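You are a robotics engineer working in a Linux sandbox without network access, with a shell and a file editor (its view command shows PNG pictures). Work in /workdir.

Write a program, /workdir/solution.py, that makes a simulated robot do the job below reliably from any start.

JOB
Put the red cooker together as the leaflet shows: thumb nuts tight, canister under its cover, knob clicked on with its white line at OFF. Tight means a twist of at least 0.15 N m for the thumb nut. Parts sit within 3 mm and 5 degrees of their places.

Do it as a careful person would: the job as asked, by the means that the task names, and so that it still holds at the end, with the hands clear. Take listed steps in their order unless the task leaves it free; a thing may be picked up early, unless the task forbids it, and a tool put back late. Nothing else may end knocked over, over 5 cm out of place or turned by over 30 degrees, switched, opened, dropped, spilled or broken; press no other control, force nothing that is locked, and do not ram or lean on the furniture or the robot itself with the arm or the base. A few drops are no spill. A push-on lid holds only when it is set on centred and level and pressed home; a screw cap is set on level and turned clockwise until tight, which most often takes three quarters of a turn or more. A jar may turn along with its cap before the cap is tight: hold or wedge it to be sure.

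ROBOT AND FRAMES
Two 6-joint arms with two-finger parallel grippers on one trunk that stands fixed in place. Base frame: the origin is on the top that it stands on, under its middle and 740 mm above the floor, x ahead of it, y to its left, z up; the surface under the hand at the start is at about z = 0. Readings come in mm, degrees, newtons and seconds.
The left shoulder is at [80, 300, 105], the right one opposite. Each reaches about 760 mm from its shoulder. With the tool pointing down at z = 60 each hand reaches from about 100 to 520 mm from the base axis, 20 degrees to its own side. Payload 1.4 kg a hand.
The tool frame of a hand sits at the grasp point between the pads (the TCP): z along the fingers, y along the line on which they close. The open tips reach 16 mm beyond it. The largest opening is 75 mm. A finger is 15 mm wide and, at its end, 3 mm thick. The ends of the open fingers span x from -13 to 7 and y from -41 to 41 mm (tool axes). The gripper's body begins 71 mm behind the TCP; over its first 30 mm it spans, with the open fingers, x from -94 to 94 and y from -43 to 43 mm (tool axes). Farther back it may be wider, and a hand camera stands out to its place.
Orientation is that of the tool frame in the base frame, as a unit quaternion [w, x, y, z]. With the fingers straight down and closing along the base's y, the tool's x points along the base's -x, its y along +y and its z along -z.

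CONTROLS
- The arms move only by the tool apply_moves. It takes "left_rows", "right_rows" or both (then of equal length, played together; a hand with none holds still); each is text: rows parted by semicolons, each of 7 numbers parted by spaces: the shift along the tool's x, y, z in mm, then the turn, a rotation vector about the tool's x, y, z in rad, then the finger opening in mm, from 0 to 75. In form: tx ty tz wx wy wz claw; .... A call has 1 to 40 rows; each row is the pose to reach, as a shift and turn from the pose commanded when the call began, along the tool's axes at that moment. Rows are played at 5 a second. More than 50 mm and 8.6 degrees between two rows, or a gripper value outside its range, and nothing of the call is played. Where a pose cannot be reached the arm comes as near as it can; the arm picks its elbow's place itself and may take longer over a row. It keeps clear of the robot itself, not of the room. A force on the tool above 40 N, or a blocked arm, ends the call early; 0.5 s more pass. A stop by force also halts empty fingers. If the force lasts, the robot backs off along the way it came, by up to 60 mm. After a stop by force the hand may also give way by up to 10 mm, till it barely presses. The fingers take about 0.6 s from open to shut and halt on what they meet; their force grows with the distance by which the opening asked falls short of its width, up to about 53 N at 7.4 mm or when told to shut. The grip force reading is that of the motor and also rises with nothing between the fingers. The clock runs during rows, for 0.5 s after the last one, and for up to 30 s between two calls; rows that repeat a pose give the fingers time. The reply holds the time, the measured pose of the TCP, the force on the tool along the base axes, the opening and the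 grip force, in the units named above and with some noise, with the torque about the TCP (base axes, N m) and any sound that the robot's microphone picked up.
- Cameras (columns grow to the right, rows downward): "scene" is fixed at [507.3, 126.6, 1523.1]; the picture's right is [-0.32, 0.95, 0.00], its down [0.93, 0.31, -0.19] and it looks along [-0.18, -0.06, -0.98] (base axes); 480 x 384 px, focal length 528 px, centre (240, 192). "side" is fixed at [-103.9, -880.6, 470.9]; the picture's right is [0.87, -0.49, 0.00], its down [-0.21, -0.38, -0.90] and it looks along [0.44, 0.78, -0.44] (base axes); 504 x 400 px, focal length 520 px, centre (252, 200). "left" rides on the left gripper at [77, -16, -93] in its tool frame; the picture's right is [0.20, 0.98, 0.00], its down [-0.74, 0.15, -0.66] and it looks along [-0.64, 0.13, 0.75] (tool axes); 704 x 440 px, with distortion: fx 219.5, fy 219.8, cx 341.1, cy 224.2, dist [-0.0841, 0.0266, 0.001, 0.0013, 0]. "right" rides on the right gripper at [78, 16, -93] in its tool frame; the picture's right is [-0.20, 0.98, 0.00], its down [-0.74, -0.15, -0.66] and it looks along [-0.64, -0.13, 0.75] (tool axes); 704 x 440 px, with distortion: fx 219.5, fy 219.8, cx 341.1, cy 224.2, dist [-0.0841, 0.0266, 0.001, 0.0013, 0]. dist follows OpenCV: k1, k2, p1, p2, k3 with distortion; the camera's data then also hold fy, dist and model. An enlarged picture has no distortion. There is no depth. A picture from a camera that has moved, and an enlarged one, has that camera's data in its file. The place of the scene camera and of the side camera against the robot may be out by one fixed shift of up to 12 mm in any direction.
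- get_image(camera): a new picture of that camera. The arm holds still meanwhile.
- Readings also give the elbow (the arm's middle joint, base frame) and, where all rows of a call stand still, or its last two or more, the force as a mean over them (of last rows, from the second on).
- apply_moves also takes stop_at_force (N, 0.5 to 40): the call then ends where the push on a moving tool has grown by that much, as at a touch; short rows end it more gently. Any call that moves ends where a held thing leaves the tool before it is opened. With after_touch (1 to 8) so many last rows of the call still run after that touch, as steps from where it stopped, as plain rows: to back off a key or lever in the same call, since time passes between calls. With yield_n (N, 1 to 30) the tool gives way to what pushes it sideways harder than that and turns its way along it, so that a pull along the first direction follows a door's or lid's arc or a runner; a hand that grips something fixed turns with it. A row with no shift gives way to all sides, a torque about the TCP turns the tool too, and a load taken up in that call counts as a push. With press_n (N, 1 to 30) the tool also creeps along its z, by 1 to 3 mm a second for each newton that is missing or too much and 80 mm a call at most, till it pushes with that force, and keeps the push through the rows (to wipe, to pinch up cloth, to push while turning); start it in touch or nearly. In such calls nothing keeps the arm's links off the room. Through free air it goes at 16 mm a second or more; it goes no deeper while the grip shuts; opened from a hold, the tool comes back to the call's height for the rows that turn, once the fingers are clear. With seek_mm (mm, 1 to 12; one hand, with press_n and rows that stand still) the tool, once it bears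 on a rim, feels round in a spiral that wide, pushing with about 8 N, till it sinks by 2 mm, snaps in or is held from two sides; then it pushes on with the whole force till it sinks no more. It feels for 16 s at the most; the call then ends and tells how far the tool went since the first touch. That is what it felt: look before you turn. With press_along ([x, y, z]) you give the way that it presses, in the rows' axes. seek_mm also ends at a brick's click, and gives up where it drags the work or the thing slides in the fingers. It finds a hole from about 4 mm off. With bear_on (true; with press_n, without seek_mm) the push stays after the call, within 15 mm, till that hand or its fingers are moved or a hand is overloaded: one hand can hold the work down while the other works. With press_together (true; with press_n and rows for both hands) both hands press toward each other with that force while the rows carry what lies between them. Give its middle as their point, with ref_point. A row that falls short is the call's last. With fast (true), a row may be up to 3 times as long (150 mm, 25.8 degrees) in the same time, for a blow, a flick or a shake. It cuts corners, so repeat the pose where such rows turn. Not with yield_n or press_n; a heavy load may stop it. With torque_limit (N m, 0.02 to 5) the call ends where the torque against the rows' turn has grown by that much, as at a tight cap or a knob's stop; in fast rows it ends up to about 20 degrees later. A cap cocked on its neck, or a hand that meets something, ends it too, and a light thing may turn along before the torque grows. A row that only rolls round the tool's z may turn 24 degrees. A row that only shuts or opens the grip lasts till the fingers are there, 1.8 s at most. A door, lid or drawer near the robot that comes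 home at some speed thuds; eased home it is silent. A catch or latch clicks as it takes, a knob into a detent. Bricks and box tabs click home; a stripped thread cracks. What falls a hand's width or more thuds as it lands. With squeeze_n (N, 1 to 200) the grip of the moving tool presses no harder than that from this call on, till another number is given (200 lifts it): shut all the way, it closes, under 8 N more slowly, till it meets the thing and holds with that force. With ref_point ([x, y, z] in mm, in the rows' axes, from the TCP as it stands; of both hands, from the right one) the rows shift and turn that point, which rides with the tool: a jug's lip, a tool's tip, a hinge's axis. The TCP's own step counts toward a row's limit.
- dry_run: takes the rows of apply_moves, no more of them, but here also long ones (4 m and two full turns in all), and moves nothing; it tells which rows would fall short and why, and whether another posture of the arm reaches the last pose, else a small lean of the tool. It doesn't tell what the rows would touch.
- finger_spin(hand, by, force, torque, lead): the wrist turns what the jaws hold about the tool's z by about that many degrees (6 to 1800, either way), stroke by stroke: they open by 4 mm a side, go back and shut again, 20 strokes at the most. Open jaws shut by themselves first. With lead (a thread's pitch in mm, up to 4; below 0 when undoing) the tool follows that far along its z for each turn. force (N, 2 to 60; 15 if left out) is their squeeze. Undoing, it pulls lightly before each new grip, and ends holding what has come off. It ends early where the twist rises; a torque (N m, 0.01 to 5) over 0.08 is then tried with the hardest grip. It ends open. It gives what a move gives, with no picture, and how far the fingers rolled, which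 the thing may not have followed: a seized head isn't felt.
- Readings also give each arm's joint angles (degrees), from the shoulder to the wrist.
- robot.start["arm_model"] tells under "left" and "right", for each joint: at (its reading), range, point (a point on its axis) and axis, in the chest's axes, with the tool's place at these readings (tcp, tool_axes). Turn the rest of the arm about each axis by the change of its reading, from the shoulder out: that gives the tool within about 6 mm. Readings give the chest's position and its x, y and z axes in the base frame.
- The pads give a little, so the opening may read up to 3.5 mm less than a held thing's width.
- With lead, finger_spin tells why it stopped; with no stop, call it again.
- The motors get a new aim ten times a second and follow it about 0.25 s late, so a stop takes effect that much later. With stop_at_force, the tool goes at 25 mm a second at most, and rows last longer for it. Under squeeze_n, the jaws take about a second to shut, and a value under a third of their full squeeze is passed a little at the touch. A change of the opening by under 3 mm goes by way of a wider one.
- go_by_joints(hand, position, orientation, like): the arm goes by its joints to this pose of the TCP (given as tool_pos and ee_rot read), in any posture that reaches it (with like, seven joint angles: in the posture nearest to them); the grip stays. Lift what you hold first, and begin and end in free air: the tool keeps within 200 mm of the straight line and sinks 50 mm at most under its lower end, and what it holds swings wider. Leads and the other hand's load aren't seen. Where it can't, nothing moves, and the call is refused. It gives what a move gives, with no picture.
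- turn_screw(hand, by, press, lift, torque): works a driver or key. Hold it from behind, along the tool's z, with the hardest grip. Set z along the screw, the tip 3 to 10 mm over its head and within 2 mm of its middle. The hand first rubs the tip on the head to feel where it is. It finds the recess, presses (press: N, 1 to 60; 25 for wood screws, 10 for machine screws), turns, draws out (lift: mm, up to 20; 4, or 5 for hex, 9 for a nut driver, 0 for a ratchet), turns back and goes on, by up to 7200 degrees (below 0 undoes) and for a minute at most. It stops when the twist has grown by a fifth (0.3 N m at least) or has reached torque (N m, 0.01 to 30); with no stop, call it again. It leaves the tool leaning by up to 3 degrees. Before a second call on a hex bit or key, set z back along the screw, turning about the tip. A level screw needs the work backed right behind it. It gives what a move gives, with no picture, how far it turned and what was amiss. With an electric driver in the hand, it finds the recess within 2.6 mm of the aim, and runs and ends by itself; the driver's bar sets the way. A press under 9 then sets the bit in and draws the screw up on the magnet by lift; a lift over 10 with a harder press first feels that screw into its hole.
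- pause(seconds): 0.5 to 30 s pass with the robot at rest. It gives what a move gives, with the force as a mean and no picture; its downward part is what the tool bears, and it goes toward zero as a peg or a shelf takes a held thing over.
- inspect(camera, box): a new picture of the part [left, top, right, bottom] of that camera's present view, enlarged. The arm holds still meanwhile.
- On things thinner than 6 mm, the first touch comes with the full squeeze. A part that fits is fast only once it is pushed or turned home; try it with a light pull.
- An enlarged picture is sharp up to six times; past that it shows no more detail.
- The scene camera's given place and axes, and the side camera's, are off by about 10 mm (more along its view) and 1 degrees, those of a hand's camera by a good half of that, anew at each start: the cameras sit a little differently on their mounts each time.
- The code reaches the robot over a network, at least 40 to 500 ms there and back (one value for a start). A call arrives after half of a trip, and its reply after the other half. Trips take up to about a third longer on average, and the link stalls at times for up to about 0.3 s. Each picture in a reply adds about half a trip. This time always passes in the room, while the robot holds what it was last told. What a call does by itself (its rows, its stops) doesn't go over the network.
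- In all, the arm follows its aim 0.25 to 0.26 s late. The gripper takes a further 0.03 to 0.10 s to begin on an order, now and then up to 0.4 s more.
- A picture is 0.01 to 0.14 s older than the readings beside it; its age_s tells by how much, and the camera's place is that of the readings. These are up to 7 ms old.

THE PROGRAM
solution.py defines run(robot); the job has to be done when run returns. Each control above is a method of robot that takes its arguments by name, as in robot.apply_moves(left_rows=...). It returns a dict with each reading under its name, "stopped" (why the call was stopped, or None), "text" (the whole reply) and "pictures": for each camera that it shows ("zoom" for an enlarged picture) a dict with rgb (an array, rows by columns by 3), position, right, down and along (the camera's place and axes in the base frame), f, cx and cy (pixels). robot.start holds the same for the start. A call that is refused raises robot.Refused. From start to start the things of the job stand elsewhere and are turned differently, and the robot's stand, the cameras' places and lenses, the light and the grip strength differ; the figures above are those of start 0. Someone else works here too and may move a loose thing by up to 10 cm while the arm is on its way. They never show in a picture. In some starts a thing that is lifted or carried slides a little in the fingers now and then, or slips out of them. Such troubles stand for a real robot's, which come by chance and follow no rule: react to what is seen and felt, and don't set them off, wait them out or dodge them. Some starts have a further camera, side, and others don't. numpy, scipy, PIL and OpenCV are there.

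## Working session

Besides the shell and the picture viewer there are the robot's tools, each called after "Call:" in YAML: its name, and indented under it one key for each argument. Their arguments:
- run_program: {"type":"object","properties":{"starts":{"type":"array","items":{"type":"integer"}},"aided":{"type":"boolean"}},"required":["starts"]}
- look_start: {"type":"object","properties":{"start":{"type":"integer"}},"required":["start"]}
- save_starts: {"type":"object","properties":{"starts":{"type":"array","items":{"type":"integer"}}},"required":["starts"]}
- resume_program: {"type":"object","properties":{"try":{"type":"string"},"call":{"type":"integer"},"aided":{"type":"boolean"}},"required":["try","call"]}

Start 0 reads:
time_s: 0.0
left_tool_pos: [399.1, 296.3, 130.1]
left_ee_rot: [0.004, -0.004, 1.0, -0.005]
left_force: [-0.2, -0.4, -0.2]
left_moment: [0.0, -0.05, 0.02]
left_finger_gap: 75.0
left_grasp_force: 0.0
left_joint angles: [0.3, 24.8, 0.0, 73.1, 81.7, 89.4, 0.7]
left_elbow: [191.0, 298.9, 345.0]
right_tool_pos: [399.9, -297.1, 130.6]
right_ee_rot: [0.004, -0.004, 1.0, 0.004]
right_force: [-0.5, 0.2, -0.7]
right_moment: [0.0, -0.04, 0.02]
right_finger_gap: 75.0
right_grasp_force: 0.1
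right_joint angles: [0.3, 24.9, 0.0, 72.8, 81.9, 89.5, -0.3]
right_elbow: [191.0, -299.1, 344.0]
chest position: [-0.0, 0.0, 104.9]
chest axes: [[1.0, 0.0, 0.0], [0.0, 1.0, 0.0], [0.0, 0.0, 1.0]]
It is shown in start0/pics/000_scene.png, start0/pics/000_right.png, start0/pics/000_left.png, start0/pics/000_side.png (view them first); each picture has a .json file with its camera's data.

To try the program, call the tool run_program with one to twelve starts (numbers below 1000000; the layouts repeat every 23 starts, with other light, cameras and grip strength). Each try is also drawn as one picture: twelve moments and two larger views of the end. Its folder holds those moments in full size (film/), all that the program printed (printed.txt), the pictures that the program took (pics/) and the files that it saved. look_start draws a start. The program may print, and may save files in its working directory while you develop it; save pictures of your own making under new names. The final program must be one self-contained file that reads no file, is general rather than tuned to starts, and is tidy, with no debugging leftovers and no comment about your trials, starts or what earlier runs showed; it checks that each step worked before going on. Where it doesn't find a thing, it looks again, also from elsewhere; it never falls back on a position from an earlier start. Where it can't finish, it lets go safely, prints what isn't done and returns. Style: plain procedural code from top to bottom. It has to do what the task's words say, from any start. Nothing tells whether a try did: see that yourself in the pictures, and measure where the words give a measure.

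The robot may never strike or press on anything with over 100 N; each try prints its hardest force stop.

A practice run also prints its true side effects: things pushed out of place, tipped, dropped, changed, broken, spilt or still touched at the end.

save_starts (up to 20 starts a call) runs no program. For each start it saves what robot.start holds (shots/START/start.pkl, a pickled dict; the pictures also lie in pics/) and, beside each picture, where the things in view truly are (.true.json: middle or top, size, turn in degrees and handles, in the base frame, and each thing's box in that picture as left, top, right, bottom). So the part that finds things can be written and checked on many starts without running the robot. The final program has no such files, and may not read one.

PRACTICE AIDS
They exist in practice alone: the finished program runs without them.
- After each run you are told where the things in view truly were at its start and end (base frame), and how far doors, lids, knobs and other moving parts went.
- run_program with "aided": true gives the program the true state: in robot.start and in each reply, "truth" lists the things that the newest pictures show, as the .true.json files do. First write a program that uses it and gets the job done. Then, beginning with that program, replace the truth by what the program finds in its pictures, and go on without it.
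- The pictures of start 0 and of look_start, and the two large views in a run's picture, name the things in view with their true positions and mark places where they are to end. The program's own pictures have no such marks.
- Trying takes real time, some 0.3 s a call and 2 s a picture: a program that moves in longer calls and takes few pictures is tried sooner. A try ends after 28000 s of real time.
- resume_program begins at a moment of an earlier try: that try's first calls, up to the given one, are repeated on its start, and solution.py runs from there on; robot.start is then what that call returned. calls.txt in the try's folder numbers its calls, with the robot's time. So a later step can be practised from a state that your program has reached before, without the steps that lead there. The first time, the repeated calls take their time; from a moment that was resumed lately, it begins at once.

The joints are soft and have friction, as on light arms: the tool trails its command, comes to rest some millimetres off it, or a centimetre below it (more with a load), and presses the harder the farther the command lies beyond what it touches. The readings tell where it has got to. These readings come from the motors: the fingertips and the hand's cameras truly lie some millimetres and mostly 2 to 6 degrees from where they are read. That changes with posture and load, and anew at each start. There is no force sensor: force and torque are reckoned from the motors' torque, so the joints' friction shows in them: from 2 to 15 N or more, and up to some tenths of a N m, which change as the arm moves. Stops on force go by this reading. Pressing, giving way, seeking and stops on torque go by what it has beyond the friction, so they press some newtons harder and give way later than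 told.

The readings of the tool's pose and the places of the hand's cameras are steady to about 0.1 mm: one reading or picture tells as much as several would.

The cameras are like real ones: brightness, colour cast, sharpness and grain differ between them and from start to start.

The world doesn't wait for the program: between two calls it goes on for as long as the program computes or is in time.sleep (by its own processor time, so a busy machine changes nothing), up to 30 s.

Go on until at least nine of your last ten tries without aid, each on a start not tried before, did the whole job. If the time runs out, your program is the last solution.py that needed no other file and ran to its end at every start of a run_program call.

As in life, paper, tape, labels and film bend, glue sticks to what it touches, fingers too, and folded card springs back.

```bash
cd /workdir && ls -laR . | head -50 && cat start0/pics/*.json && nproc && free -g && python3 -V
```

```text
.:
total 16
drwxr-xr-x  4 agent agent 4096 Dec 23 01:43 .
drwxr-xr-x 22 root  root  4096 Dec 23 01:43 ..
drwxr-xr-x  2 agent agent 4096 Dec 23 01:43 pics
drwxr-xr-x  3 agent agent 4096 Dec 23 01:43 start0

./pics:
total 8
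drwxr-xr-x 2 agent agent 4096 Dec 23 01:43 .
drwxr-xr-x 4 agent agent 4096 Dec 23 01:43 ..

./start0:
total 12
drwxr-xr-x 3 agent agent 4096 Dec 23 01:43 .
drwxr-xr-x 4 agent agent 4096 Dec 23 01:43 ..
drwxr-xr-x 2 agent agent 4096 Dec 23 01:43 pics

./start0/pics:
total 1436
drwxr-xr-x 2 agent agent   4096 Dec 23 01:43 .
drwxr-xr-x 3 agent agent   4096 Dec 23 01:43 ..
-rw-r--r-- 1 agent agent    271 Jan  1  1970 000_left.json
-rw-r--r-- 1 agent agent 391540 Jan  1  1970 000_left.png
-rw-r--r-- 1 agent agent    272 Jan  1  1970 000_right.json
-rw-r--r-- 1 agent agent 411677 Jan  1  1970 000_right.png
-rw-r--r-- 1 agent agent    196 Jan  1  1970 000_scene.json
-rw-r--r-- 1 agent agent 333575 Jan  1  1970 000_scene.png
-rw-r--r-- 1 agent agent    194 Jan  1  1970 000_side.json
-rw-r--r-- 1 agent agent 300872 Jan  1  1970 000_side.png
{"position": [321.3, 280.3, 222.8], "right": [-0.2105, 0.9775, -0.013], "down": [0.732, 0.1664, 0.6606], "along": [0.6479, 0.1296, -0.7506], "f": 219.5, "cx": 341.1, "cy": 224.2, "fy": 219.8, "dist": [-0.0841, 0.0266, 0.001, 0.0013, 0], "model": "radial", "age_s": 0.021}{"position": [321.3, -282.4, 223.7], "right": [0.1941, 0.9809, 0.0095], "down": [0.7346, -0.1518, 0.6613], "along": [0.6502, -0.1215, -0.75], "f": 219.5, "cx": 341.1, "cy": 224.2, "fy": 219.8, "dist": [-0.0841, 0.0266, 0.001, 0.0013, 0], "model": "radial", "age_s": 0.029}{"position": [507.3, 126.6, 1523.1], "right": [-0.3174, 0.9483, 0.0], "down": [0.9302, 0.3113, -0.1946], "along": [-0.1845, -0.0618, -0.9809], "f": 527.5, "cx": 240.0, "cy": 192.0, "age_s": 0.038}{"position": [-103.9, -880.6, 470.9], "right": [0.8702, -0.4927, 0.0], "down": [-0.2148, -0.3794, -0.9], "along": [0.4434, 0.7832, -0.4359], "f": 520.3, "cx": 252.0, "cy": 200.0, "age_s": 0.051}2
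               total        used        free      shared  buff/cache   available
Mem:               3           0           3           0           0           3
Swap:              0           0           0
Python 3.13.15
```

View /workdir/start0/pics/000_scene.png

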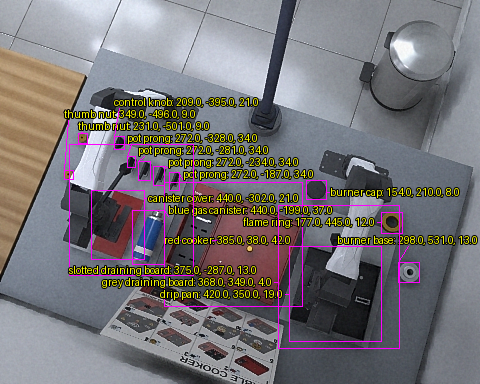

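View /workdir/start0/pics/000_right.png

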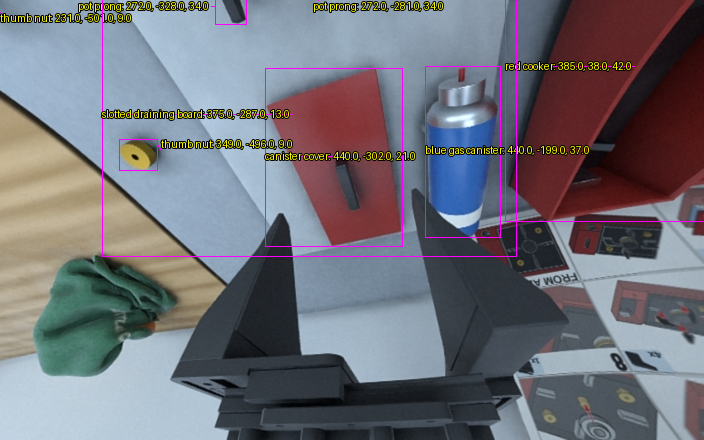

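View /workdir/start0/pics/000_left.png

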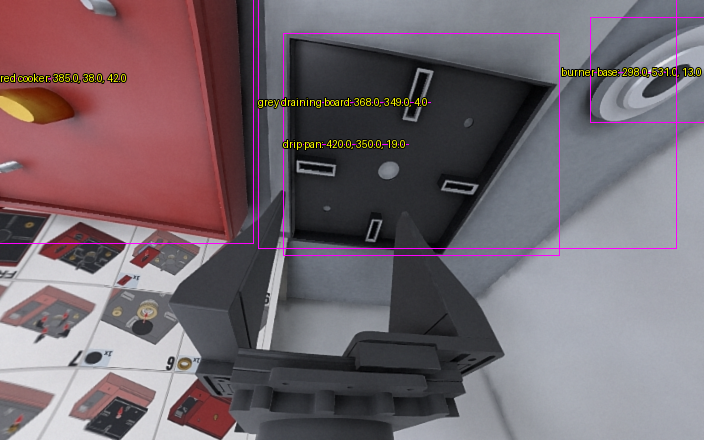

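View /workdir/start0/pics/000_side.png

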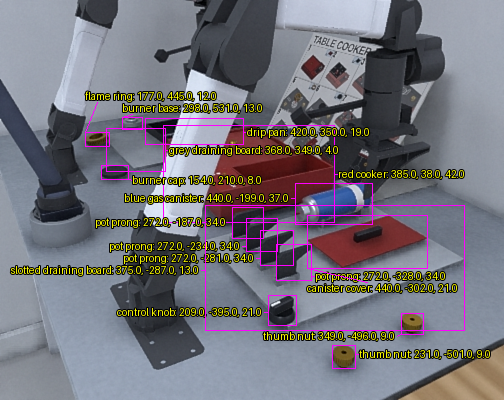

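Call:
save_starts:
  starts: [0,1,2,3,4,5,6,7,8,9,10,11]

```text
shots/0: start.pkl, pics/000_scene.true.json, pics/000_right.true.json, pics/000_left.true.json, pics/000_side.true.json
shots/1: start.pkl, pics/000_scene.true.json, pics/000_right.true.json, pics/000_left.true.json, pics/000_side.true.json
shots/2: start.pkl, pics/000_scene.true.json, pics/000_right.true.json, pics/000_left.true.json, pics/000_side.true.json
shots/3: start.pkl, pics/000_scene.true.json, pics/000_right.true.json, pics/000_left.true.json, pics/000_side.true.json
shots/4: start.pkl, pics/000_scene.true.json, pics/000_right.true.json, pics/000_left.true.json, pics/000_side.true.json
shots/5: start.pkl, pics/000_scene.true.json, pics/000_right.true.json, pics/000_left.true.json, pics/000_side.true.json
shots/6: start.pkl, pics/000_scene.true.json, pics/000_right.true.json, pics/000_left.true.json, pics/000_side.true.json
shots/7: start.pkl, pics/000_scene.true.json, pics/000_right.true.json, pics/000_left.true.json, pics/000_side.true.json
shots/8: start.pkl, pics/000_scene.true.json, pics/000_right.true.json, pics/000_left.true.json, pics/000_side.true.json
shots/9: start.pkl, pics/000_scene.true.json, pics/000_right.true.json, pics/000_left.true.json, pics/000_side.true.json
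shots/10: start.pkl, pics/000_scene.true.json, pics/000_right.true.json, pics/000_left.true.json, pics/000_side.true.json
shots/11: start.pkl, pics/000_scene.true.json, pics/000_right.true.json, pics/000_left.true.json, pics/000_side.true.json
```

```bash
cd /workdir && ls -R shots/0 && cat shots/0/pics/000_scene.true.json && python3 -c "
import pickle
d=pickle.load(open('shots/0/start.pkl','rb'))
for k,v in d.items():
    if k!='pictures': print(k, repr(v))
for k,v in d['pictures'].items():
    print(k,{a:(b if a!='rgb' else b.shape) for a,b in v.items()})
"; pip list 2>/dev/null
```

```text
shots/0:
pics
start.pkl

shots/0/pics:
000_left.json
000_left.png
000_left.true.json
000_right.json
000_right.png
000_right.true.json
000_scene.json
000_scene.png
000_scene.true.json
000_side.json
000_side.png
000_side.true.json
{"time_s": 0.0, "things": [{"name": "red cooker", "centre": [385.0, 38.0, 42.0], "size": [318.0, 246.0, 83.0], "yaw": -92.0, "tilt": 0, "foot_top_z": [0.0, 83.0], "box": [164, 182, 302, 306]}, {"name": "drip pan", "centre": [420.0, 350.0, 19.0], "size": [210.0, 210.0, 22.0], "yaw": -87.0, "tilt": 0, "foot_top_z": [8.0, 30.0], "box": [289, 246, 381, 341]}, {"name": "burner base", "centre": [298.0, 531.0, 13.0], "size": [56.0, 56.0, 25.0], "yaw": -132.0, "tilt": 0, "foot_top_z": [0.0, 25.0], "box": [398, 262, 419, 282]}, {"name": "flame ring", "centre": [177.0, 445.0, 12.0], "size": [58.0, 58.0, 14.0], "yaw": 180.0, "tilt": 10, "foot_top_z": [0.0, 24.0], "box": [381, 212, 402, 233]}, {"name": "burner cap", "centre": [154.0, 210.0, 8.0], "size": [58.0, 58.0, 16.0], "yaw": 160.0, "tilt": 0, "foot_top_z": [0.0, 16.0], "box": [306, 180, 326, 199]}, {"name": "pot prong", "centre": [272.0, -187.0, 34.0], "size": [56.0, 6.0, 52.0], "yaw": 180.0, "tilt": 0, "foot_top_z":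 [8.0, 60.0], "box": [169, 172, 179, 190]}, {"name": "pot prong", "centre": [272.0, -234.0, 34.0], "size": [56.0, 6.0, 52.0], "yaw": 180.0, "tilt": 0, "foot_top_z": [8.0, 60.0], "box": [153, 166, 164, 185]}, {"name": "pot prong", "centre": [272.0, -281.0, 34.0], "size": [56.0, 6.0, 52.0], "yaw": 180.0, "tilt": 0, "foot_top_z": [8.0, 60.0], "box": [138, 161, 150, 180]}, {"name": "pot prong", "centre": [272.0, -328.0, 34.0], "size": [56.0, 6.0, 52.0], "yaw": 180.0, "tilt": 0, "foot_top_z": [8.0, 60.0], "box": [127, 156, 135, 167]}, {"name": "blue gas canister", "centre": [440.0, -199.0, 37.0], "size": [50.0, 155.0, 50.0], "yaw": -90.0, "tilt": 0, "foot_top_z": [12.0, 62.0], "box": [132, 210, 164, 264]}, {"name": "canister cover", "centre": [440.0, -302.0, 21.0], "size": [94.0, 182.0, 26.0], "yaw": -90.0, "tilt": 0, "foot_top_z": [8.0, 34.0], "box": [91, 190, 144, 259]}, {"name": "thumb nut", "centre": [231.0, -501.0, 9.0], "size": [26.0, 26.0, 18.0], "yaw": 105.0, "tilt": 0, "foot_top_z": [0.0, 18.0], "box": [78, 133, 87, 143]}, {"name": "thumb nut", "centre": [349.0, -496.0, 9.0], "size": [26.0, 26.0, 18.0], "yaw": -52.0, "tilt": 0, "foot_top_z": [0.0, 18.0], "box": [64, 170, 73, 179]}, {"name": "control knob", "centre": [209.0, -395.0, 21.0], "size": [38.0, 38.0, 26.0], "yaw": 8.0, "tilt": 0, "foot_top_z": [8.0, 34.0], "box": [114, 136, 124, 149]}, {"name": "slotted draining board", "centre": [375.0, -287.0, 13.0], "size": [260.0, 340.0, 26.0], "yaw": -90.0, "tilt": 0, "foot_top_z": [0.0, 26.0], "box": [69, 144, 193, 275]}, {"name": "grey draining board", "centre": [368.0, 349.0, 4.0], "size": [260.0, 340.0, 8.0], "yaw": -89.0, "tilt": 0, "foot_top_z": [0.0, 8.0], "box": [278, 205, 399, 348]}]}stopped None
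text 'time_s: 0.0\nleft_tool_pos: [399.1, 296.3, 130.1]\nleft_ee_rot: [0.004, -0.004, 1.0, -0.005]\nleft_force: [-0.2, -0.4, -0.2]\nleft_moment: [0.0, -0.05, 0.02]\nleft_finger_gap: 75.0\nleft_grasp_force: 0.0\nleft_joint angles: [0.3, 24.8, 0.0, 73.1, 81.7, 89.4, 0.7]\nleft_elbow: [191.0, 298.9, 345.0]\nright_tool_pos: [399.9, -297.1, 130.6]\nright_ee_rot: [0.004, -0.004, 1.0, 0.004]\nright_force: [-0.5, 0.2, -0.7]\nright_moment: [0.0, -0.04, 0.02]\nright_finger_gap: 75.0\nright_grasp_force: 0.1\nright_joint angles: [0.3, 24.9, 0.0, 72.8, 81.9, 89.5, -0.3]\nright_elbow: [191.0, -299.1, 344.0]\nchest position: [-0.0, 0.0, 104.9]\nchest axes: [[1.0, 0.0, 0.0], [0.0, 1.0, 0.0], [0.0, 0.0, 1.0]]'
time_s 0.0
left_tool_pos [399.1, 296.3, 130.1]
left_ee_rot [0.004, -0.004, 1.0, -0.005]
left_force [-0.2, -0.4, -0.2]
left_moment [0.0, -0.05, 0.02]
left_finger_gap 75.0
left_grasp_force 0.0
left_joint angles [0.3, 24.8, 0.0, 73.1, 81.7, 89.4, 0.7]
left_elbow [191.0, 298.9, 345.0]
right_tool_pos [399.9, -297.1, 130.6]
right_ee_rot [0.004, -0.004, 1.0, 0.004]
right_force [-0.5, 0.2, -0.7]
right_moment [0.0, -0.04, 0.02]
right_finger_gap 75.0
right_grasp_force 0.1
right_joint angles [0.3, 24.9, 0.0, 72.8, 81.9, 89.5, -0.3]
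right_elbow [191.0, -299.1, 344.0]
chest position [-0.0, 0.0, 104.9]
chest axes [[1.0, 0.0, 0.0], [0.0, 1.0, 0.0], [0.0, 0.0, 1.0]]
arm_model {'left': {'at': [0.25, 24.76, 0.0, 73.12, 81.72, 89.44, 0.72], 'range': [[-148.0, 173.0], [-88.0, 118.0], [0.0, 0.0], [2.0, 175.0], [-88.0, 88.0], [2.0, 178.0], [-118.0, 118.0]], 'point': [[60.0, 300.0, -40.9], [80.0, 299.9, 0.0], [80.0, 299.9, 0.0], [190.6, 299.4, 239.8], [441.5, 298.3, 265.6], [481.5, 298.1, 191.9], [442.2, 298.0, 156.3]], 'axis': [[0.0, 0.0, -1.0], [0.0044, 1.0, 0.0], [0.0, 0.0, 0.0], [0.0044, 1.0, 0.0], [0.0044, 1.0, 0.0], [1.0, -0.0044, 0.007], [-0.007, 0.0099, 0.9999]], 'slides': [False, False, False, False, False, False, False], 'tcp': [399.1, 296.3, 25.0], 'tool_axes': [[-0.9999, -0.0081, -0.0069], [-0.0081, 0.9999, -0.0099], [0.007, -0.0099, -0.9999]]}, 'right': {'at': [0.27, 24.92, 0.0, 72.76, 81.9, 89.46, -0.26], 'range': [[-148.0, 173.0], [-88.0, 118.0], [0.0, 0.0], [2.0, 175.0], [-88.0, 88.0], [2.0, 178.0], [-118.0, 118.0]], 'point': [[60.0, -300.0, -40.9], [80.0, -299.9, 0.0], [80.0, -299.9, 0.0], [191.2, -299.4, 239.5], [442.1, -298.2, 266.2], [482.1, -298.0, 192.5], [442.8, -297.9, 156.9]], 'axis': [[0.0, 0.0, 1.0], [-0.0047, 1.0, 0.0], [0.0, 0.0, 0.0], [-0.0047, 1.0, 0.0], [-0.0047, 1.0, 0.0], [-1.0, -0.0047, -0.0073], [0.0072, 0.0094, -0.9999]], 'slides': [False, False, False, False, False, False, False], 'tcp': [399.8, -297.1, 25.6], 'tool_axes': [[-0.9999, -0.0093, -0.0073], [-0.0093, 0.9999, 0.0093], [0.0072, 0.0094, -0.9999]]}}
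scene {'position': array([ 507.3,  126.6, 1523.1]), 'right': array([-0.3174,  0.9483,  0.    ]), 'down': array([ 0.9302,  0.3113, -0.1946]), 'along': array([-0.1845, -0.0618, -0.9809]), 'f': 527.5, 'cx': 240.0, 'cy': 192.0, 'age_s': 0.038, 'rgb': (384, 480, 3)}
right {'position': array([ 321.3, -282.4,  223.7]), 'right': array([0.1941, 0.9809, 0.0095]), 'down': array([ 0.7346, -0.1518,  0.6613]), 'along': array([ 0.6502, -0.1215, -0.75  ]), 'f': 219.5, 'cx': 341.1, 'cy': 224.2, 'fy': 219.8, 'dist': array([-0.0841,  0.0266,  0.001 ,  0.0013,  0.    ]), 'model': 'radial', 'age_s': 0.029, 'rgb': (440, 704, 3)}
left {'position': array([321.3, 280.3, 222.8]), 'right': array([-0.2105,  0.9775, -0.013 ]), 'down': array([0.732 , 0.1664, 0.6606]), 'along': array([ 0.6479,  0.1296, -0.7506]), 'f': 219.5, 'cx': 341.1, 'cy': 224.2, 'fy': 219.8, 'dist': array([-0.0841,  0.0266,  0.001 ,  0.0013,  0.    ]), 'model': 'radial', 'age_s': 0.021, 'rgb': (440, 704, 3)}
side {'position': array([-103.9, -880.6,  470.9]), 'right': array([ 0.8702, -0.4927,  0.    ]), 'down': array([-0.2148, -0.3794, -0.9   ]), 'along': array([ 0.4434,  0.7832, -0.4359]), 'f': 520.3, 'cx': 252.0, 'cy': 200.0, 'age_s': 0.051, 'rgb': (400, 504, 3)}
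```

Call:
save_starts:
  starts: [12,13,14,15,16,17,18,19,20,21,22]

```text
shots/12: start.pkl, pics/000_scene.true.json, pics/000_right.true.json, pics/000_left.true.json, pics/000_side.true.json
shots/13: start.pkl, pics/000_scene.true.json, pics/000_right.true.json, pics/000_left.true.json, pics/000_side.true.json
shots/14: start.pkl, pics/000_scene.true.json, pics/000_right.true.json, pics/000_left.true.json, pics/000_side.true.json
shots/15: start.pkl, pics/000_scene.true.json, pics/000_right.true.json, pics/000_left.true.json, pics/000_side.true.json
shots/16: start.pkl, pics/000_scene.true.json, pics/000_right.true.json, pics/000_left.true.json, pics/000_side.true.json
shots/17: start.pkl, pics/000_scene.true.json, pics/000_right.true.json, pics/000_left.true.json, pics/000_side.true.json
shots/18: start.pkl, pics/000_scene.true.json, pics/000_right.true.json, pics/000_left.true.json, pics/000_side.true.json
shots/19: start.pkl, pics/000_scene.true.json, pics/000_right.true.json, pics/000_left.true.json, pics/000_side.true.json
shots/20: start.pkl, pics/000_scene.true.json, pics/000_right.true.json, pics/000_left.true.json, pics/000_side.true.json
shots/21: start.pkl, pics/000_scene.true.json, pics/000_right.true.json, pics/000_left.true.json, pics/000_side.true.json
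shots/22: start.pkl, pics/000_scene.true.json, pics/000_right.true.json, pics/000_left.true.json, pics/000_side.true.json
```

```bash
cd /workdir && mkdir -p tmp && python3 -c "
import pickle,json,numpy as np,cv2
ims=[]
for s in range(23):
    d=pickle.load(open(f'shots/{s}/start.pkl','rb'))
    p=d['pictures']['scene']
    print(s,list(d['pictures']),p['rgb'].shape,p['position'],p['along'],p['f'], d['left_tool_pos'], d['right_tool_pos'], d['chest position'],d['pictures']['left']['f'],d['pictures']['left']['rgb'].shape)
    im=cv2.resize(p['rgb'],(480,384)).copy()
    cv2.putText(im,str(s),(5,20),0,0.7,(255,255,0),2)
    ims.append(im)
ims.append(ims[0]*0)
for k in range(2):
    g=np.vstack([np.hstack(ims[k*12+r*4:k*12+r*4+4]) for r in range(3)])
    cv2.imwrite(f'tmp/sc{k}.png',g[...,::-1])
"; python3 -c "import cv2,scipy,numpy;print(cv2.__version__,scipy.__version__,numpy.__version__)"; python3 -c "import matplotlib"
```

```text
0 ['scene', 'right', 'left', 'side'] (384, 480, 3) [ 507.3  126.6 1523.1] [-0.1845 -0.0618 -0.9809] 527.5 [399.1, 296.3, 130.1] [399.9, -297.1, 130.6] [-0.0, 0.0, 104.9] 219.5 (440, 704, 3)
1 ['scene', 'right', 'left', 'side'] (384, 480, 3) [-193.4  -55.8 1455.9] [ 0.3032  0.1927 -0.9332] 514.9 [399.1, 296.4, 124.2] [399.5, -296.6, 130.4] [0.0, 0.0, 105.1] 219.5 (440, 704, 3)
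2 ['scene', 'right', 'left', 'side'] (384, 480, 3) [-218.   -40.3 1479.3] [ 0.3032  0.0364 -0.9522] 527.5 [398.6, 296.5, 131.2] [399.4, -296.8, 130.7] [0.0, -0.1, 105.2] 219.5 (440, 704, 3)
3 ['scene', 'right', 'left', 'side'] (384, 480, 3) [ 471.3   54.7 1192.5] [-0.1831 -0.059  -0.9813] 429.4 [400.0, 297.0, 119.5] [400.1, -296.9, 130.5] [0.1, -0.1, 105.0] 219.5 (440, 704, 3)
4 ['scene', 'right', 'left', 'side'] (384, 480, 3) [-151.2   84.8 1161.3] [ 0.3778  0.0635 -0.9237] 477.6 [399.5, 296.2, 134.0] [399.8, -296.9, 130.6] [0.1, -0.3, 104.8] 219.5 (440, 704, 3)
5 ['scene', 'right', 'left', 'side'] (384, 480, 3) [ 415.5 -169.8 1551.3] [-0.068   0.0805 -0.9944] 482.9 [399.4, 296.3, 130.3] [399.1, -297.3, 130.7] [0.0, -0.0, 104.9] 219.5 (440, 704, 3)
6 ['scene', 'right', 'left', 'side'] (384, 480, 3) [ 392.9  190.9 1222.1] [-0.1578 -0.1239 -0.9797] 376.6 [399.3, 296.4, 121.7] [400.0, -296.7, 130.5] [-0.1, 0.0, 105.2] 219.5 (440, 704, 3)
7 ['scene', 'right', 'left', 'side'] (384, 480, 3) [-100.5   89.2 1554.2] [ 0.2485  0.0815 -0.9652] 527.5 [399.8, 296.1, 135.9] [397.1, -296.4, 129.4] [0.2, -0.1, 104.9] 219.5 (440, 704, 3)
8 ['scene', 'right', 'left', 'side'] (384, 480, 3) [  58.6  316.6 1093.9] [ 0.1503 -0.2316 -0.9611] 360.4 [399.5, 296.3, 110.9] [399.9, -296.7, 130.5] [0.1, 0.1, 105.2] 219.5 (440, 704, 3)
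9 ['scene', 'right', 'left', 'side'] (384, 480, 3) [ 254.1 -144.  1176.6] [ 0.0388  0.0715 -0.9967] 428.3 [399.2, 297.1, 135.1] [182.9, -526.9, 132.0] [-0.1, 0.0, 104.9] 219.5 (440, 704, 3)
10 ['scene', 'right', 'left', 'side'] (384, 480, 3) [-152.8  280.6 1462. ] [ 0.3375 -0.1256 -0.9329] 527.5 [399.0, 296.5, 121.5] [399.4, -297.3, 130.8] [0.1, 0.1, 104.8] 219.5 (440, 704, 3)
11 ['scene', 'right', 'left', 'side'] (384, 480, 3) [ 525.    58.8 1115.9] [-0.2612  0.049  -0.964 ] 435.8 [399.9, 296.3, 130.5] [400.1, -296.2, 130.7] [0.1, -0.2, 105.0] 219.5 (440, 704, 3)
12 ['scene', 'right', 'left', 'side'] (384, 480, 3) [  50.1  201.8 1154.3] [ 0.1336 -0.1018 -0.9858] 353.2 [399.8, 296.5, 133.1] [400.0, -296.6, 130.5] [-0.0, -0.1, 105.1] 219.5 (440, 704, 3)
13 ['scene', 'right', 'left', 'side'] (384, 480, 3) [   5.1  106.5 1207.5] [ 0.2305  0.017  -0.9729] 480.8 [399.8, 296.0, 130.3] [399.2, -296.5, 130.6] [-0.2, -0.1, 105.3] 219.5 (440, 704, 3)
14 ['scene', 'right', 'left', 'side'] (384, 480, 3) [ -61.2  -97.8 1227.7] [ 0.2531  0.0679 -0.9651] 435.5 [400.0, 296.3, 130.1] [399.5, -296.7, 130.8] [-0.1, -0.2, 105.1] 219.5 (440, 704, 3)
15 ['scene', 'right', 'left', 'side'] (384, 480, 3) [-196.3  530.4  968.2] [ 0.409  -0.3351 -0.8488] 372.3 [399.5, 296.7, 130.2] [400.0, -296.2, 130.7] [0.0, 0.0, 104.9] 219.5 (440, 704, 3)
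16 ['scene', 'right', 'left', 'side'] (384, 480, 3) [ 506.5   -2.8 1180.9] [-0.2199  0.0176 -0.9754] 420.4 [399.6, 296.1, 117.1] [399.6, -296.8, 130.8] [-0.3, -0.0, 104.9] 219.5 (440, 704, 3)
17 ['scene', 'right', 'left', 'side'] (384, 480, 3) [ 264.1  241.1 1173.1] [-0.0162 -0.1327 -0.991 ] 390.9 [399.4, 296.5, 130.0] [399.7, -296.8, 130.5] [-0.0, -0.1, 105.1] 219.5 (440, 704, 3)
18 ['scene', 'right', 'left', 'side'] (384, 480, 3) [   8.8  135.2 1183. ] [ 0.2141  0.0572 -0.9751] 407.7 [400.0, 296.4, 107.0] [399.9, -296.8, 130.7] [-0.0, -0.0, 105.1] 219.5 (440, 704, 3)
19 ['scene', 'right', 'left', 'side'] (384, 480, 3) [ 128.4  486.4 1487.8] [ 0.0847 -0.2205 -0.9717] 468.3 [399.8, 296.8, 134.4] [399.9, -296.5, 130.7] [0.0, 0.1, 105.0] 219.5 (440, 704, 3)
20 ['scene', 'right', 'left', 'side'] (384, 480, 3) [  16.4  156.8 1222.5] [ 0.1561  0.007  -0.9877] 420.1 [399.7, 296.3, 114.3] [399.9, -296.9, 130.7] [0.2, -0.2, 105.0] 219.5 (440, 704, 3)
21 ['scene', 'right', 'left', 'side'] (384, 480, 3) [ -27.6  117.2 1180.2] [ 0.2545  0.0399 -0.9663] 437.2 [399.1, 295.8, 130.3] [399.7, -296.6, 130.6] [0.0, 0.1, 105.1] 219.5 (440, 704, 3)
22 ['scene', 'right', 'left', 'side'] (384, 480, 3) [-170.8  -13.2 1155.1] [ 0.3431  0.1937 -0.9191] 404.0 [399.7, 296.4, 112.0] [399.3, -297.2, 130.4] [-0.0, 0.0, 105.0] 219.5 (440, 704, 3)
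4.12.0 1.16.1 2.3.5Traceback (most recent call last):
  File "<string>", line 1, in <module>
    import matplotlib
ModuleNotFoundError: No module named 'matplotlib'
```

View /workdir/tmp/sc0.png

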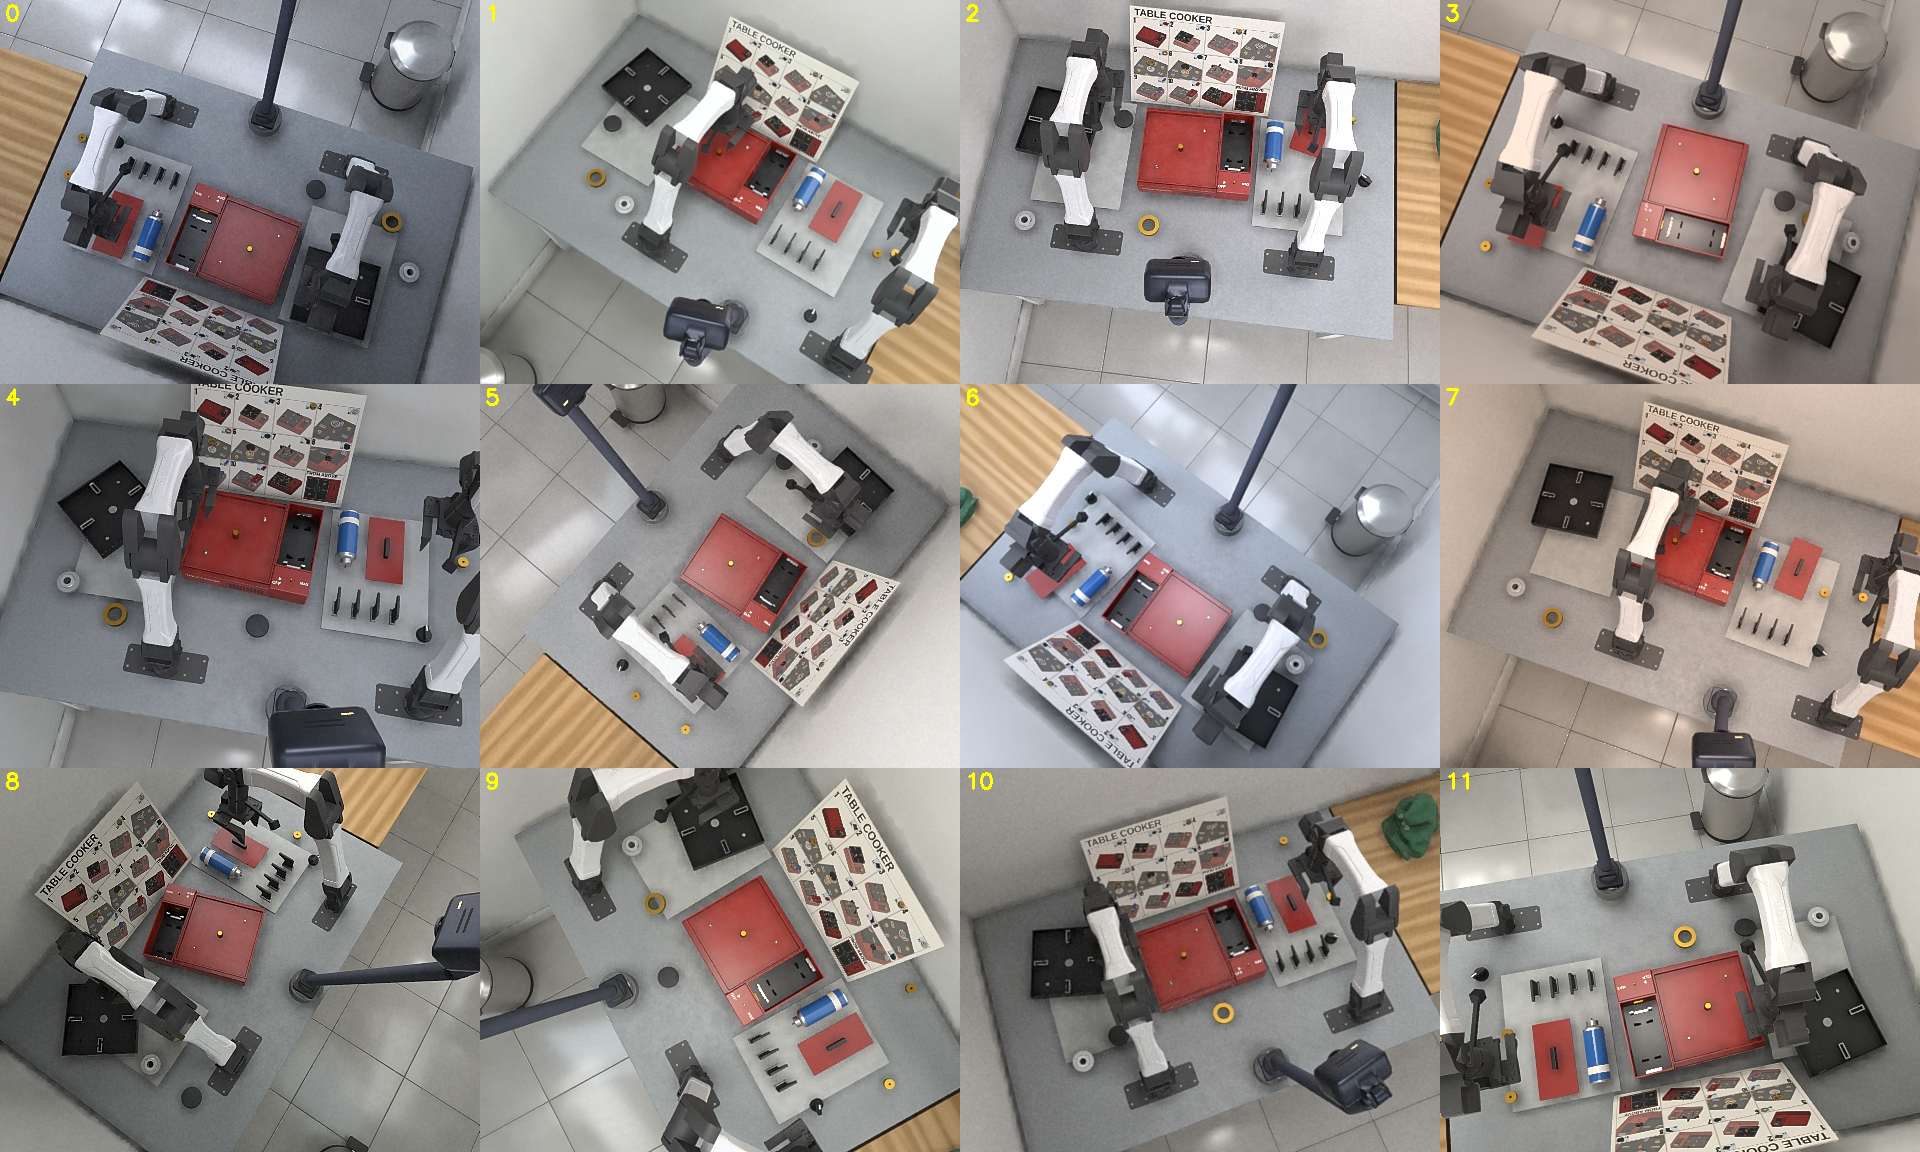

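View /workdir/tmp/sc1.png

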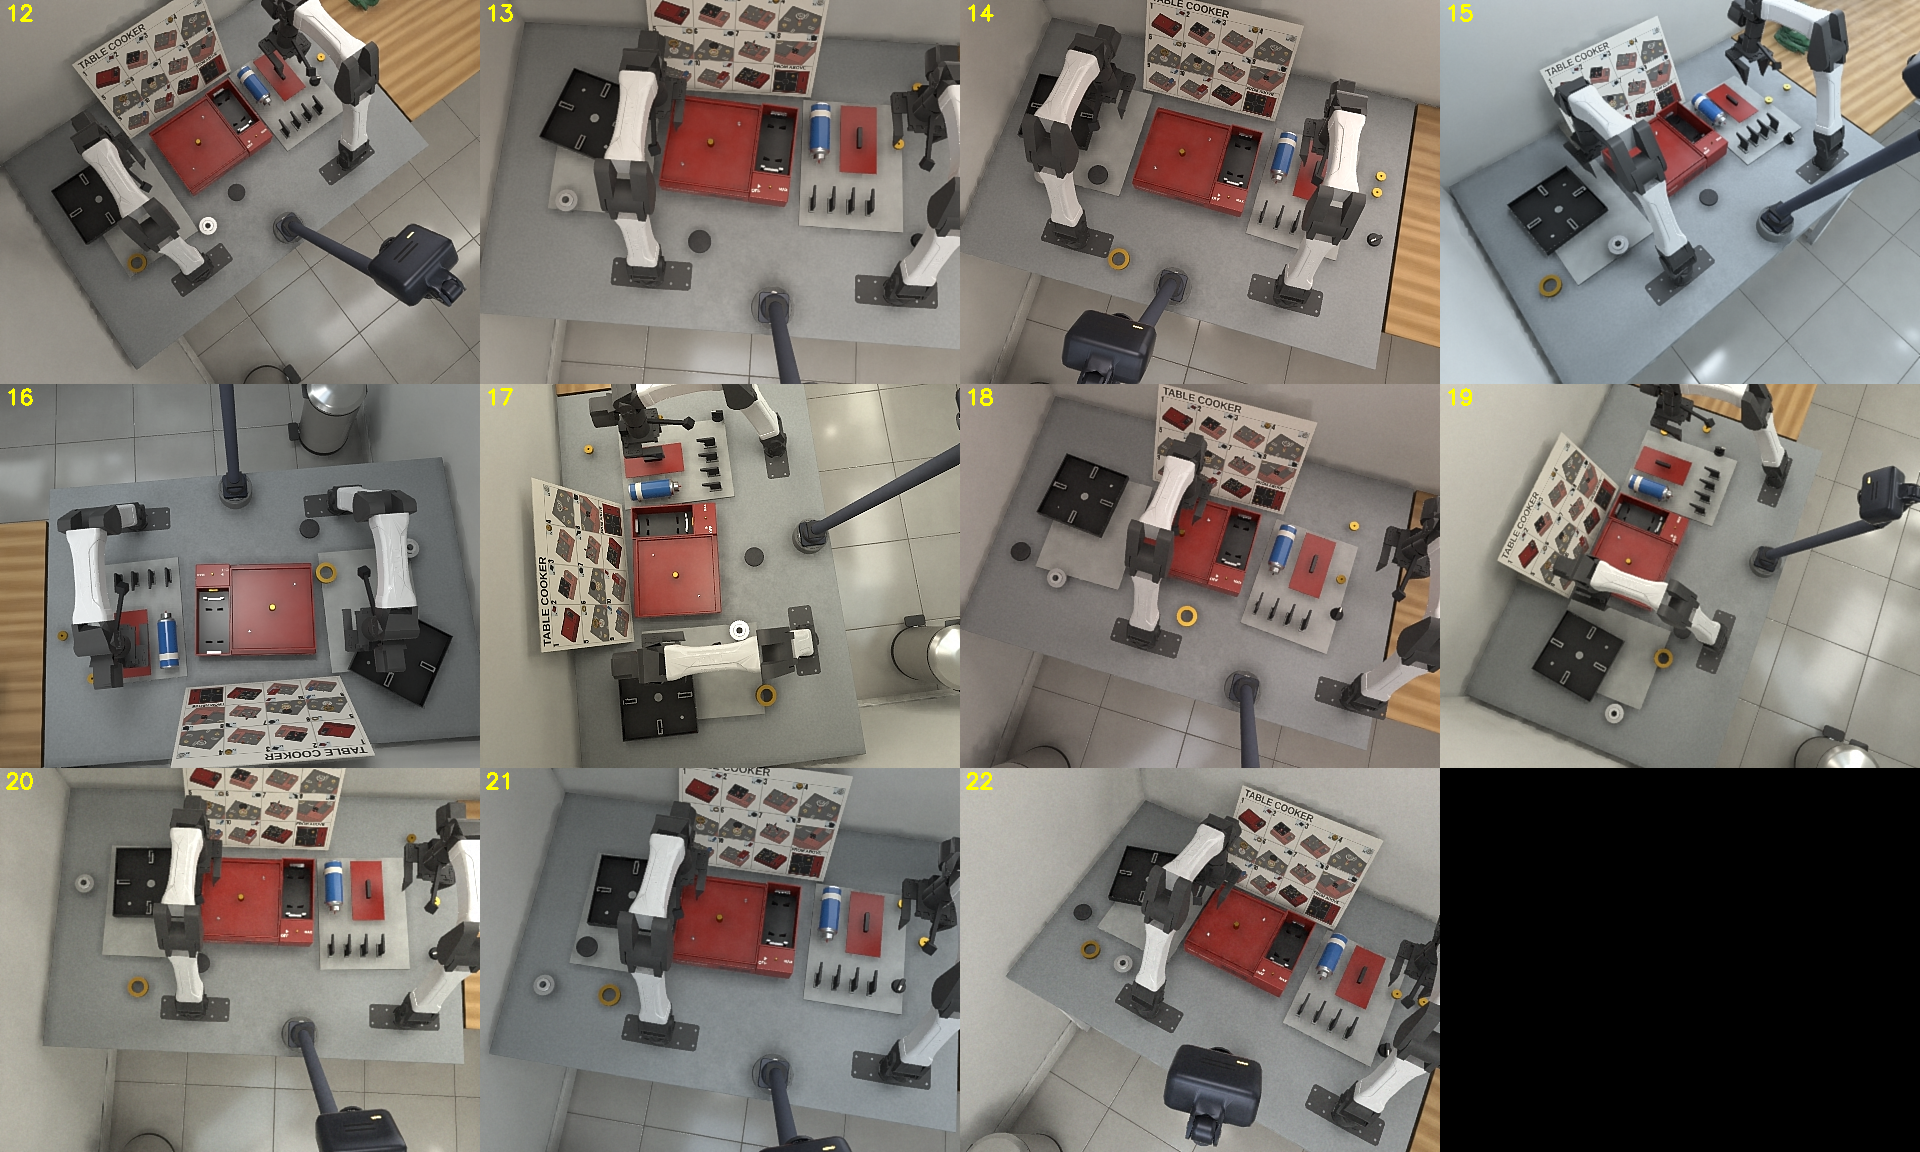

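```bash
cd /workdir && python3 -c "
import json,glob
allt={}
for s in range(23):
    T={}
    for f in glob.glob(f'shots/{s}/pics/*.true.json'):
        for t in json.load(open(f))['things']:
            T[(t['name'],tuple(t['centre']))]=t
    allt[s]=list(T.values())
names=['red cooker','drip pan','burner base','flame ring','burner cap','thumb nut','control knob','slotted draining board','grey draining board']
for n in names:
    print(n)
    print(' | '.join(f'{s}:'+' '.join('%d,%d,%d y%d t%d'%(*t['centre'],t['yaw'],t['tilt']) for t in allt[s] if t['name']==n) for s in range(23)))
print({(t['name'],tuple(t['size'])) for s in allt for t in allt[s]})
print({k for s in allt for t in allt[s] for k in t})
"
```

```text
red cooker
0:385,38,42 y-92 t0 | 1:395,238,42 y-90 t0 | 2:343,21,42 y-89 t0 | 3:266,35,42 y4 t0 | 4:391,138,42 y-94 t0 | 5:359,21,42 y7 t0 | 6:365,40,42 y-87 t0 | 7:397,226,42 y-92 t0 | 8:345,33,42 y18 t0 | 9:364,-77,42 y-88 t0 | 10:372,75,42 y-89 t0 | 11:395,136,42 y-87 t0 | 12:388,26,42 y-90 t0 | 13:383,129,42 y-94 t0 | 14:360,27,42 y-91 t0 | 15:394,90,42 y-87 t0 | 16:358,27,42 y-93 t0 | 17:401,27,42 y-94 t0 | 18:369,236,42 y-91 t0 | 19:406,126,42 y-92 t0 | 20:375,133,42 y-90 t0 | 21:374,146,42 y-89 t0 | 22:387,140,42 y-90 t0
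drip pan
0:420,350,19 y-87 t0 | 1:494,626,19 y-11 t0 | 2:391,436,19 y-96 t0 | 3:428,418,19 y-99 t0 | 4:446,533,19 y140 t0 | 5:450,447,19 y-4 t0 | 6:405,392,19 y-83 t0 | 7:442,627,19 y6 t0 | 8:455,415,19 y35 t0 | 9:450,286,19 y-97 t0 | 10:489,441,19 y-106 t0 | 11:480,480,19 y101 t0 | 12:442,438,19 y-90 t0 | 13:456,493,19 y-18 t0 | 14:413,469,19 y93 t0 | 15:441,457,19 y94 t0 | 16:505,410,19 y58 t0 | 17:498,408,19 y89 t0 | 18:420,614,19 y85 t0 | 19:446,497,19 y173 t0 | 20:427,453,19 y-88 t0 | 21:427,453,19 y-88 t0 | 22:435,531,19 y16 t0
burner base
0:298,531,13 y-132 t0 | 1:117,446,13 y100 t0 | 2:90,478,13 y94 t0 | 3:261,489,19 y-76 t19 | 4:218,583,21 y14 t0 | 5:271,490,19 y-165 t19 | 6:244,439,21 y-90 t0 | 7:124,684,13 y83 t0 | 8:255,441,21 y-90 t0 | 9:217,333,21 y-174 t0 | 10:193,479,18 y-22 t16 | 11:206,529,21 y-94 t0 | 12:160,204,13 y-173 t0 | 13:226,530,21 y154 t0 | 14:209,449,21 y110 t0 | 15:227,386,21 y-167 t0 | 16:217,478,21 y-137 t0 | 17:244,249,21 y25 t0 | 18:153,601,17 y-44 t13 | 19:274,619,13 y46 t0 | 20:417,650,13 y179 t0 | 21:133,629,13 y-58 t0 | 22:136,435,13 y-27 t0
flame ring
0:177,445,12 y180 t10 | 1:144,574,7 y-97 t0 | 2:120,132,7 y-85 t0 | 3:237,378,15 y79 t0 | 4:157,450,7 y144 t0 | 5:466,262,15 y-51 t0 | 6:136,453,7 y72 t0 | 7:73,547,7 y-121 t0 | 8:253,327,15 y-111 t0 | 9:197,164,14 y-1 t14 | 10:189,69,7 y-108 t0 | 11:191,169,7 y77 t0 | 12:198,449,15 y-39 t0 | 13:195,349,13 y-109 t12 | 14:33,166,7 y-14 t0 | 15:250,589,7 y-18 t0 | 16:268,238,15 y-179 t0 | 17:193,438,14 y-118 t14 | 18:151,205,7 y90 t0 | 19:197,411,13 y117 t13 | 20:115,468,7 y-21 t0 | 21:135,453,7 y36 t0 | 22:129,553,7 y168 t0
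burner cap
0:154,210,8 y160 t0 | 1:322,640,16 y104 t0 | 2:435,254,16 y-172 t0 | 3:209,288,16 y-74 t0 | 4:185,97,8 y-118 t0 | 5:227,394,16 y178 t0 | 6:175,269,9 y49 t3 | 7:178,295,8 y165 t0 | 8:108,452,8 y-137 t0 | 9:132,-31,8 y-17 t0 | 10:229,368,16 y48 t0 | 11:196,332,13 y124 t21 | 12:194,65,8 y-27 t0 | 13:148,187,8 y-89 t0 | 14:249,300,16 y81 t0 | 15:192,82,8 y14 t0 | 16:131,207,8 y166 t0 | 17:172,38,8 y-108 t0 | 18:200,737,8 y146 t0 | 19:173,305,8 y93 t0 | 20:192,292,8 y-52 t0 | 21:255,541,16 y-62 t0 | 22:226,651,8 y30 t0
thumb nut
0:231,-501,9 y105 t0 349,-496,9 y-52 t0 | 1:387,-266,9 y84 t0 414,-311,9 y-90 t0 | 2:323,-344,17 y87 t0 515,-429,13 y-121 t90 | 3:424,-503,9 y150 t0 586,-445,9 y-101 t0 | 4:436,-401,9 y-9 t0 572,-349,9 y0 t0 | 5:348,-485,9 y-57 t0 531,-463,9 y-67 t0 | 6:328,-397,17 y-81 t0 587,-443,9 y-176 t0 | 7:405,-197,17 y42 t0 431,-311,9 y-66 t0 | 8:296,-449,9 y99 t0 592,-354,9 y87 t0 | 9:513,-561,9 y138 t0 691,-371,9 y84 t0 | 10:419,-376,10 y30 t7 656,-320,9 y-98 t0 | 11:361,-308,17 y-176 t0 509,-312,17 y86 t0 | 12:405,-461,9 y-90 t0 491,-434,13 y-2 t90 | 13:431,-302,17 y28 t0 594,-357,9 y-142 t0 | 14:409,-491,9 y41 t0 460,-495,9 y-170 t0 | 15:358,-352,17 y25 t0 367,-462,9 y33 t0 | 16:387,-514,9 y130 t0 510,-427,17 y15 t0 | 17:410,-436,13 y-2 t90 639,-365,9 y142 t0 | 18:378,-198,17 y73 t0 554,-204,9 y-177 t0 | 19:349,-391,9 y46 t0 484,-326,10 y-179 t7 | 20:402,-390,9 y138 t0 597,-325,9 y8 t0 | 21:411,-364,9 y171 t0 511,-299,17 y86 t0 | 22:433,-310,17 y-173 t0 450,-387,9 y-17 t0
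control knob
0:209,-395,21 y8 t0 | 1:126,-185,13 y-180 t0 | 2:331,-478,13 y-127 t0 | 3:198,-393,21 y-7 t0 | 4:227,-306,21 y-174 t0 | 5:253,-442,13 y109 t0 | 6:221,-413,19 y2 t20 | 7:234,-229,18 y65 t16 | 8:196,-398,19 y75 t20 | 9:318,-523,20 y-109 t26 | 10:294,-319,21 y57 t0 | 11:192,-367,13 y120 t0 | 12:349,-389,21 y65 t0 | 13:188,-355,13 y136 t0 | 14:273,-508,13 y-52 t0 | 15:190,-281,18 y-17 t17 | 16:323,-413,21 y52 t0 | 17:225,-424,19 y174 t22 | 18:277,-210,21 y169 t0 | 19:277,-327,18 y13 t19 | 20:249,-392,13 y-74 t0 | 21:279,-303,21 y-22 t0 | 22:269,-338,13 y17 t0
slotted draining board
0:375,-287,13 y-90 t0 | 1:375,-87,13 y-90 t0 | 2:325,-287,13 y-90 t0 | 3:371,-278,13 y-92 t0 | 4:375,-187,13 y-90 t0 | 5:361,-276,13 y-92 t0 | 6:364,-286,13 y-95 t0 | 7:350,-89,13 y-92 t0 | 8:375,-287,13 y-90 t0 | 9:375,-387,13 y-90 t0 | 10:375,-237,13 y-90 t0 | 11:375,-187,13 y-90 t0 | 12:375,-287,13 y-90 t0 | 13:375,-187,13 y-90 t0 | 14:361,-291,13 y-92 t0 | 15:373,-230,13 y-91 t0 | 16:358,-305,13 y-88 t0 | 17:375,-287,13 y-90 t0 | 18:336,-90,13 y-94 t0 | 19:375,-187,13 y-90 t0 | 20:363,-179,13 y-87 t0 | 21:375,-187,13 y-90 t0 | 22:375,-187,13 y-90 t0
grey draining board
0:368,349,4 y-89 t0 | 1: | 2:325,353,4 y-90 t0 | 3:364,345,4 y-94 t0 | 4:370,455,4 y-90 t0 | 5:375,353,4 y-90 t0 | 6:364,351,4 y-90 t0 | 7: | 8:375,353,4 y-90 t0 | 9:368,247,4 y-87 t0 | 10:374,397,4 y-90 t0 | 11:375,453,4 y-90 t0 | 12:340,362,4 y-92 t0 | 13:375,453,4 y-90 t0 | 14:375,353,4 y-90 t0 | 15:375,403,4 y-90 t0 | 16:375,353,4 y-90 t0 | 17:366,354,4 y-92 t0 | 18: | 19:375,453,4 y-90 t0 | 20:375,453,4 y-90 t0 | 21:375,453,4 y-90 t0 | 22:375,453,4 y-90 t0
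{('slotted draining board', (260.0, 340.0, 26.0)), ('blue gas canister', (50.0, 155.0, 50.0)), ('thumb nut', (26.0, 26.0, 18.0)), ('drip pan', (210.0, 210.0, 22.0)), ('flame ring', (58.0, 58.0, 14.0)), ('red cooker', (318.0, 246.0, 83.0)), ('pot prong', (56.0, 6.0, 52.0)), ('canister cover', (94.0, 182.0, 26.0)), ('burner cap', (58.0, 58.0, 16.0)), ('grey draining board', (260.0, 340.0, 8.0)), ('control knob', (38.0, 38.0, 26.0)), ('cooker leaflet', (420.0, 193.0, 265.0)), ('burner base', (56.0, 56.0, 25.0))}
{'name', 'yaw', 'foot_top_z', 'size', 'box', 'tilt', 'centre'}
```

Call:
look_start:
  start: 4

```text
time_s: 0.0
left_tool_pos: [399.5, 296.2, 134.0]
left_ee_rot: [0.003, -0.004, 1.0, -0.005]
left_force: [-0.2, -0.2, -0.1]
left_moment: [0.0, 0.01, -0.01]
left_finger_gap: 75.0
left_grasp_force: 0.1
left_joint angles: [0.2, 24.9, 0.0, 72.0, 82.7, 89.4, 0.7]
left_elbow: [191.0, 299.2, 343.8]
right_tool_pos: [399.8, -296.9, 130.6]
right_ee_rot: [0.003, 0.005, 1.0, 0.003]
right_force: [-0.8, 0.1, -0.3]
right_moment: [-0.02, -0.02, 0.02]
right_finger_gap: 75.0
right_grasp_force: 0.1
right_joint angles: [0.2, 24.9, 0.0, 72.8, 81.8, 89.6, 0.7]
right_elbow: [191.0, -299.0, 344.0]
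chest position: [0.1, -0.3, 104.8]
chest axes: [[1.0, 0.0, 0.0], [0.0, 1.0, 0.0], [0.0, 0.0, 1.0]]
pictures: runs/003_start4/pics/000_scene.png, runs/003_start4/pics/000_right.png, runs/003_start4/pics/000_left.png, runs/003_start4/pics/000_side.png
```

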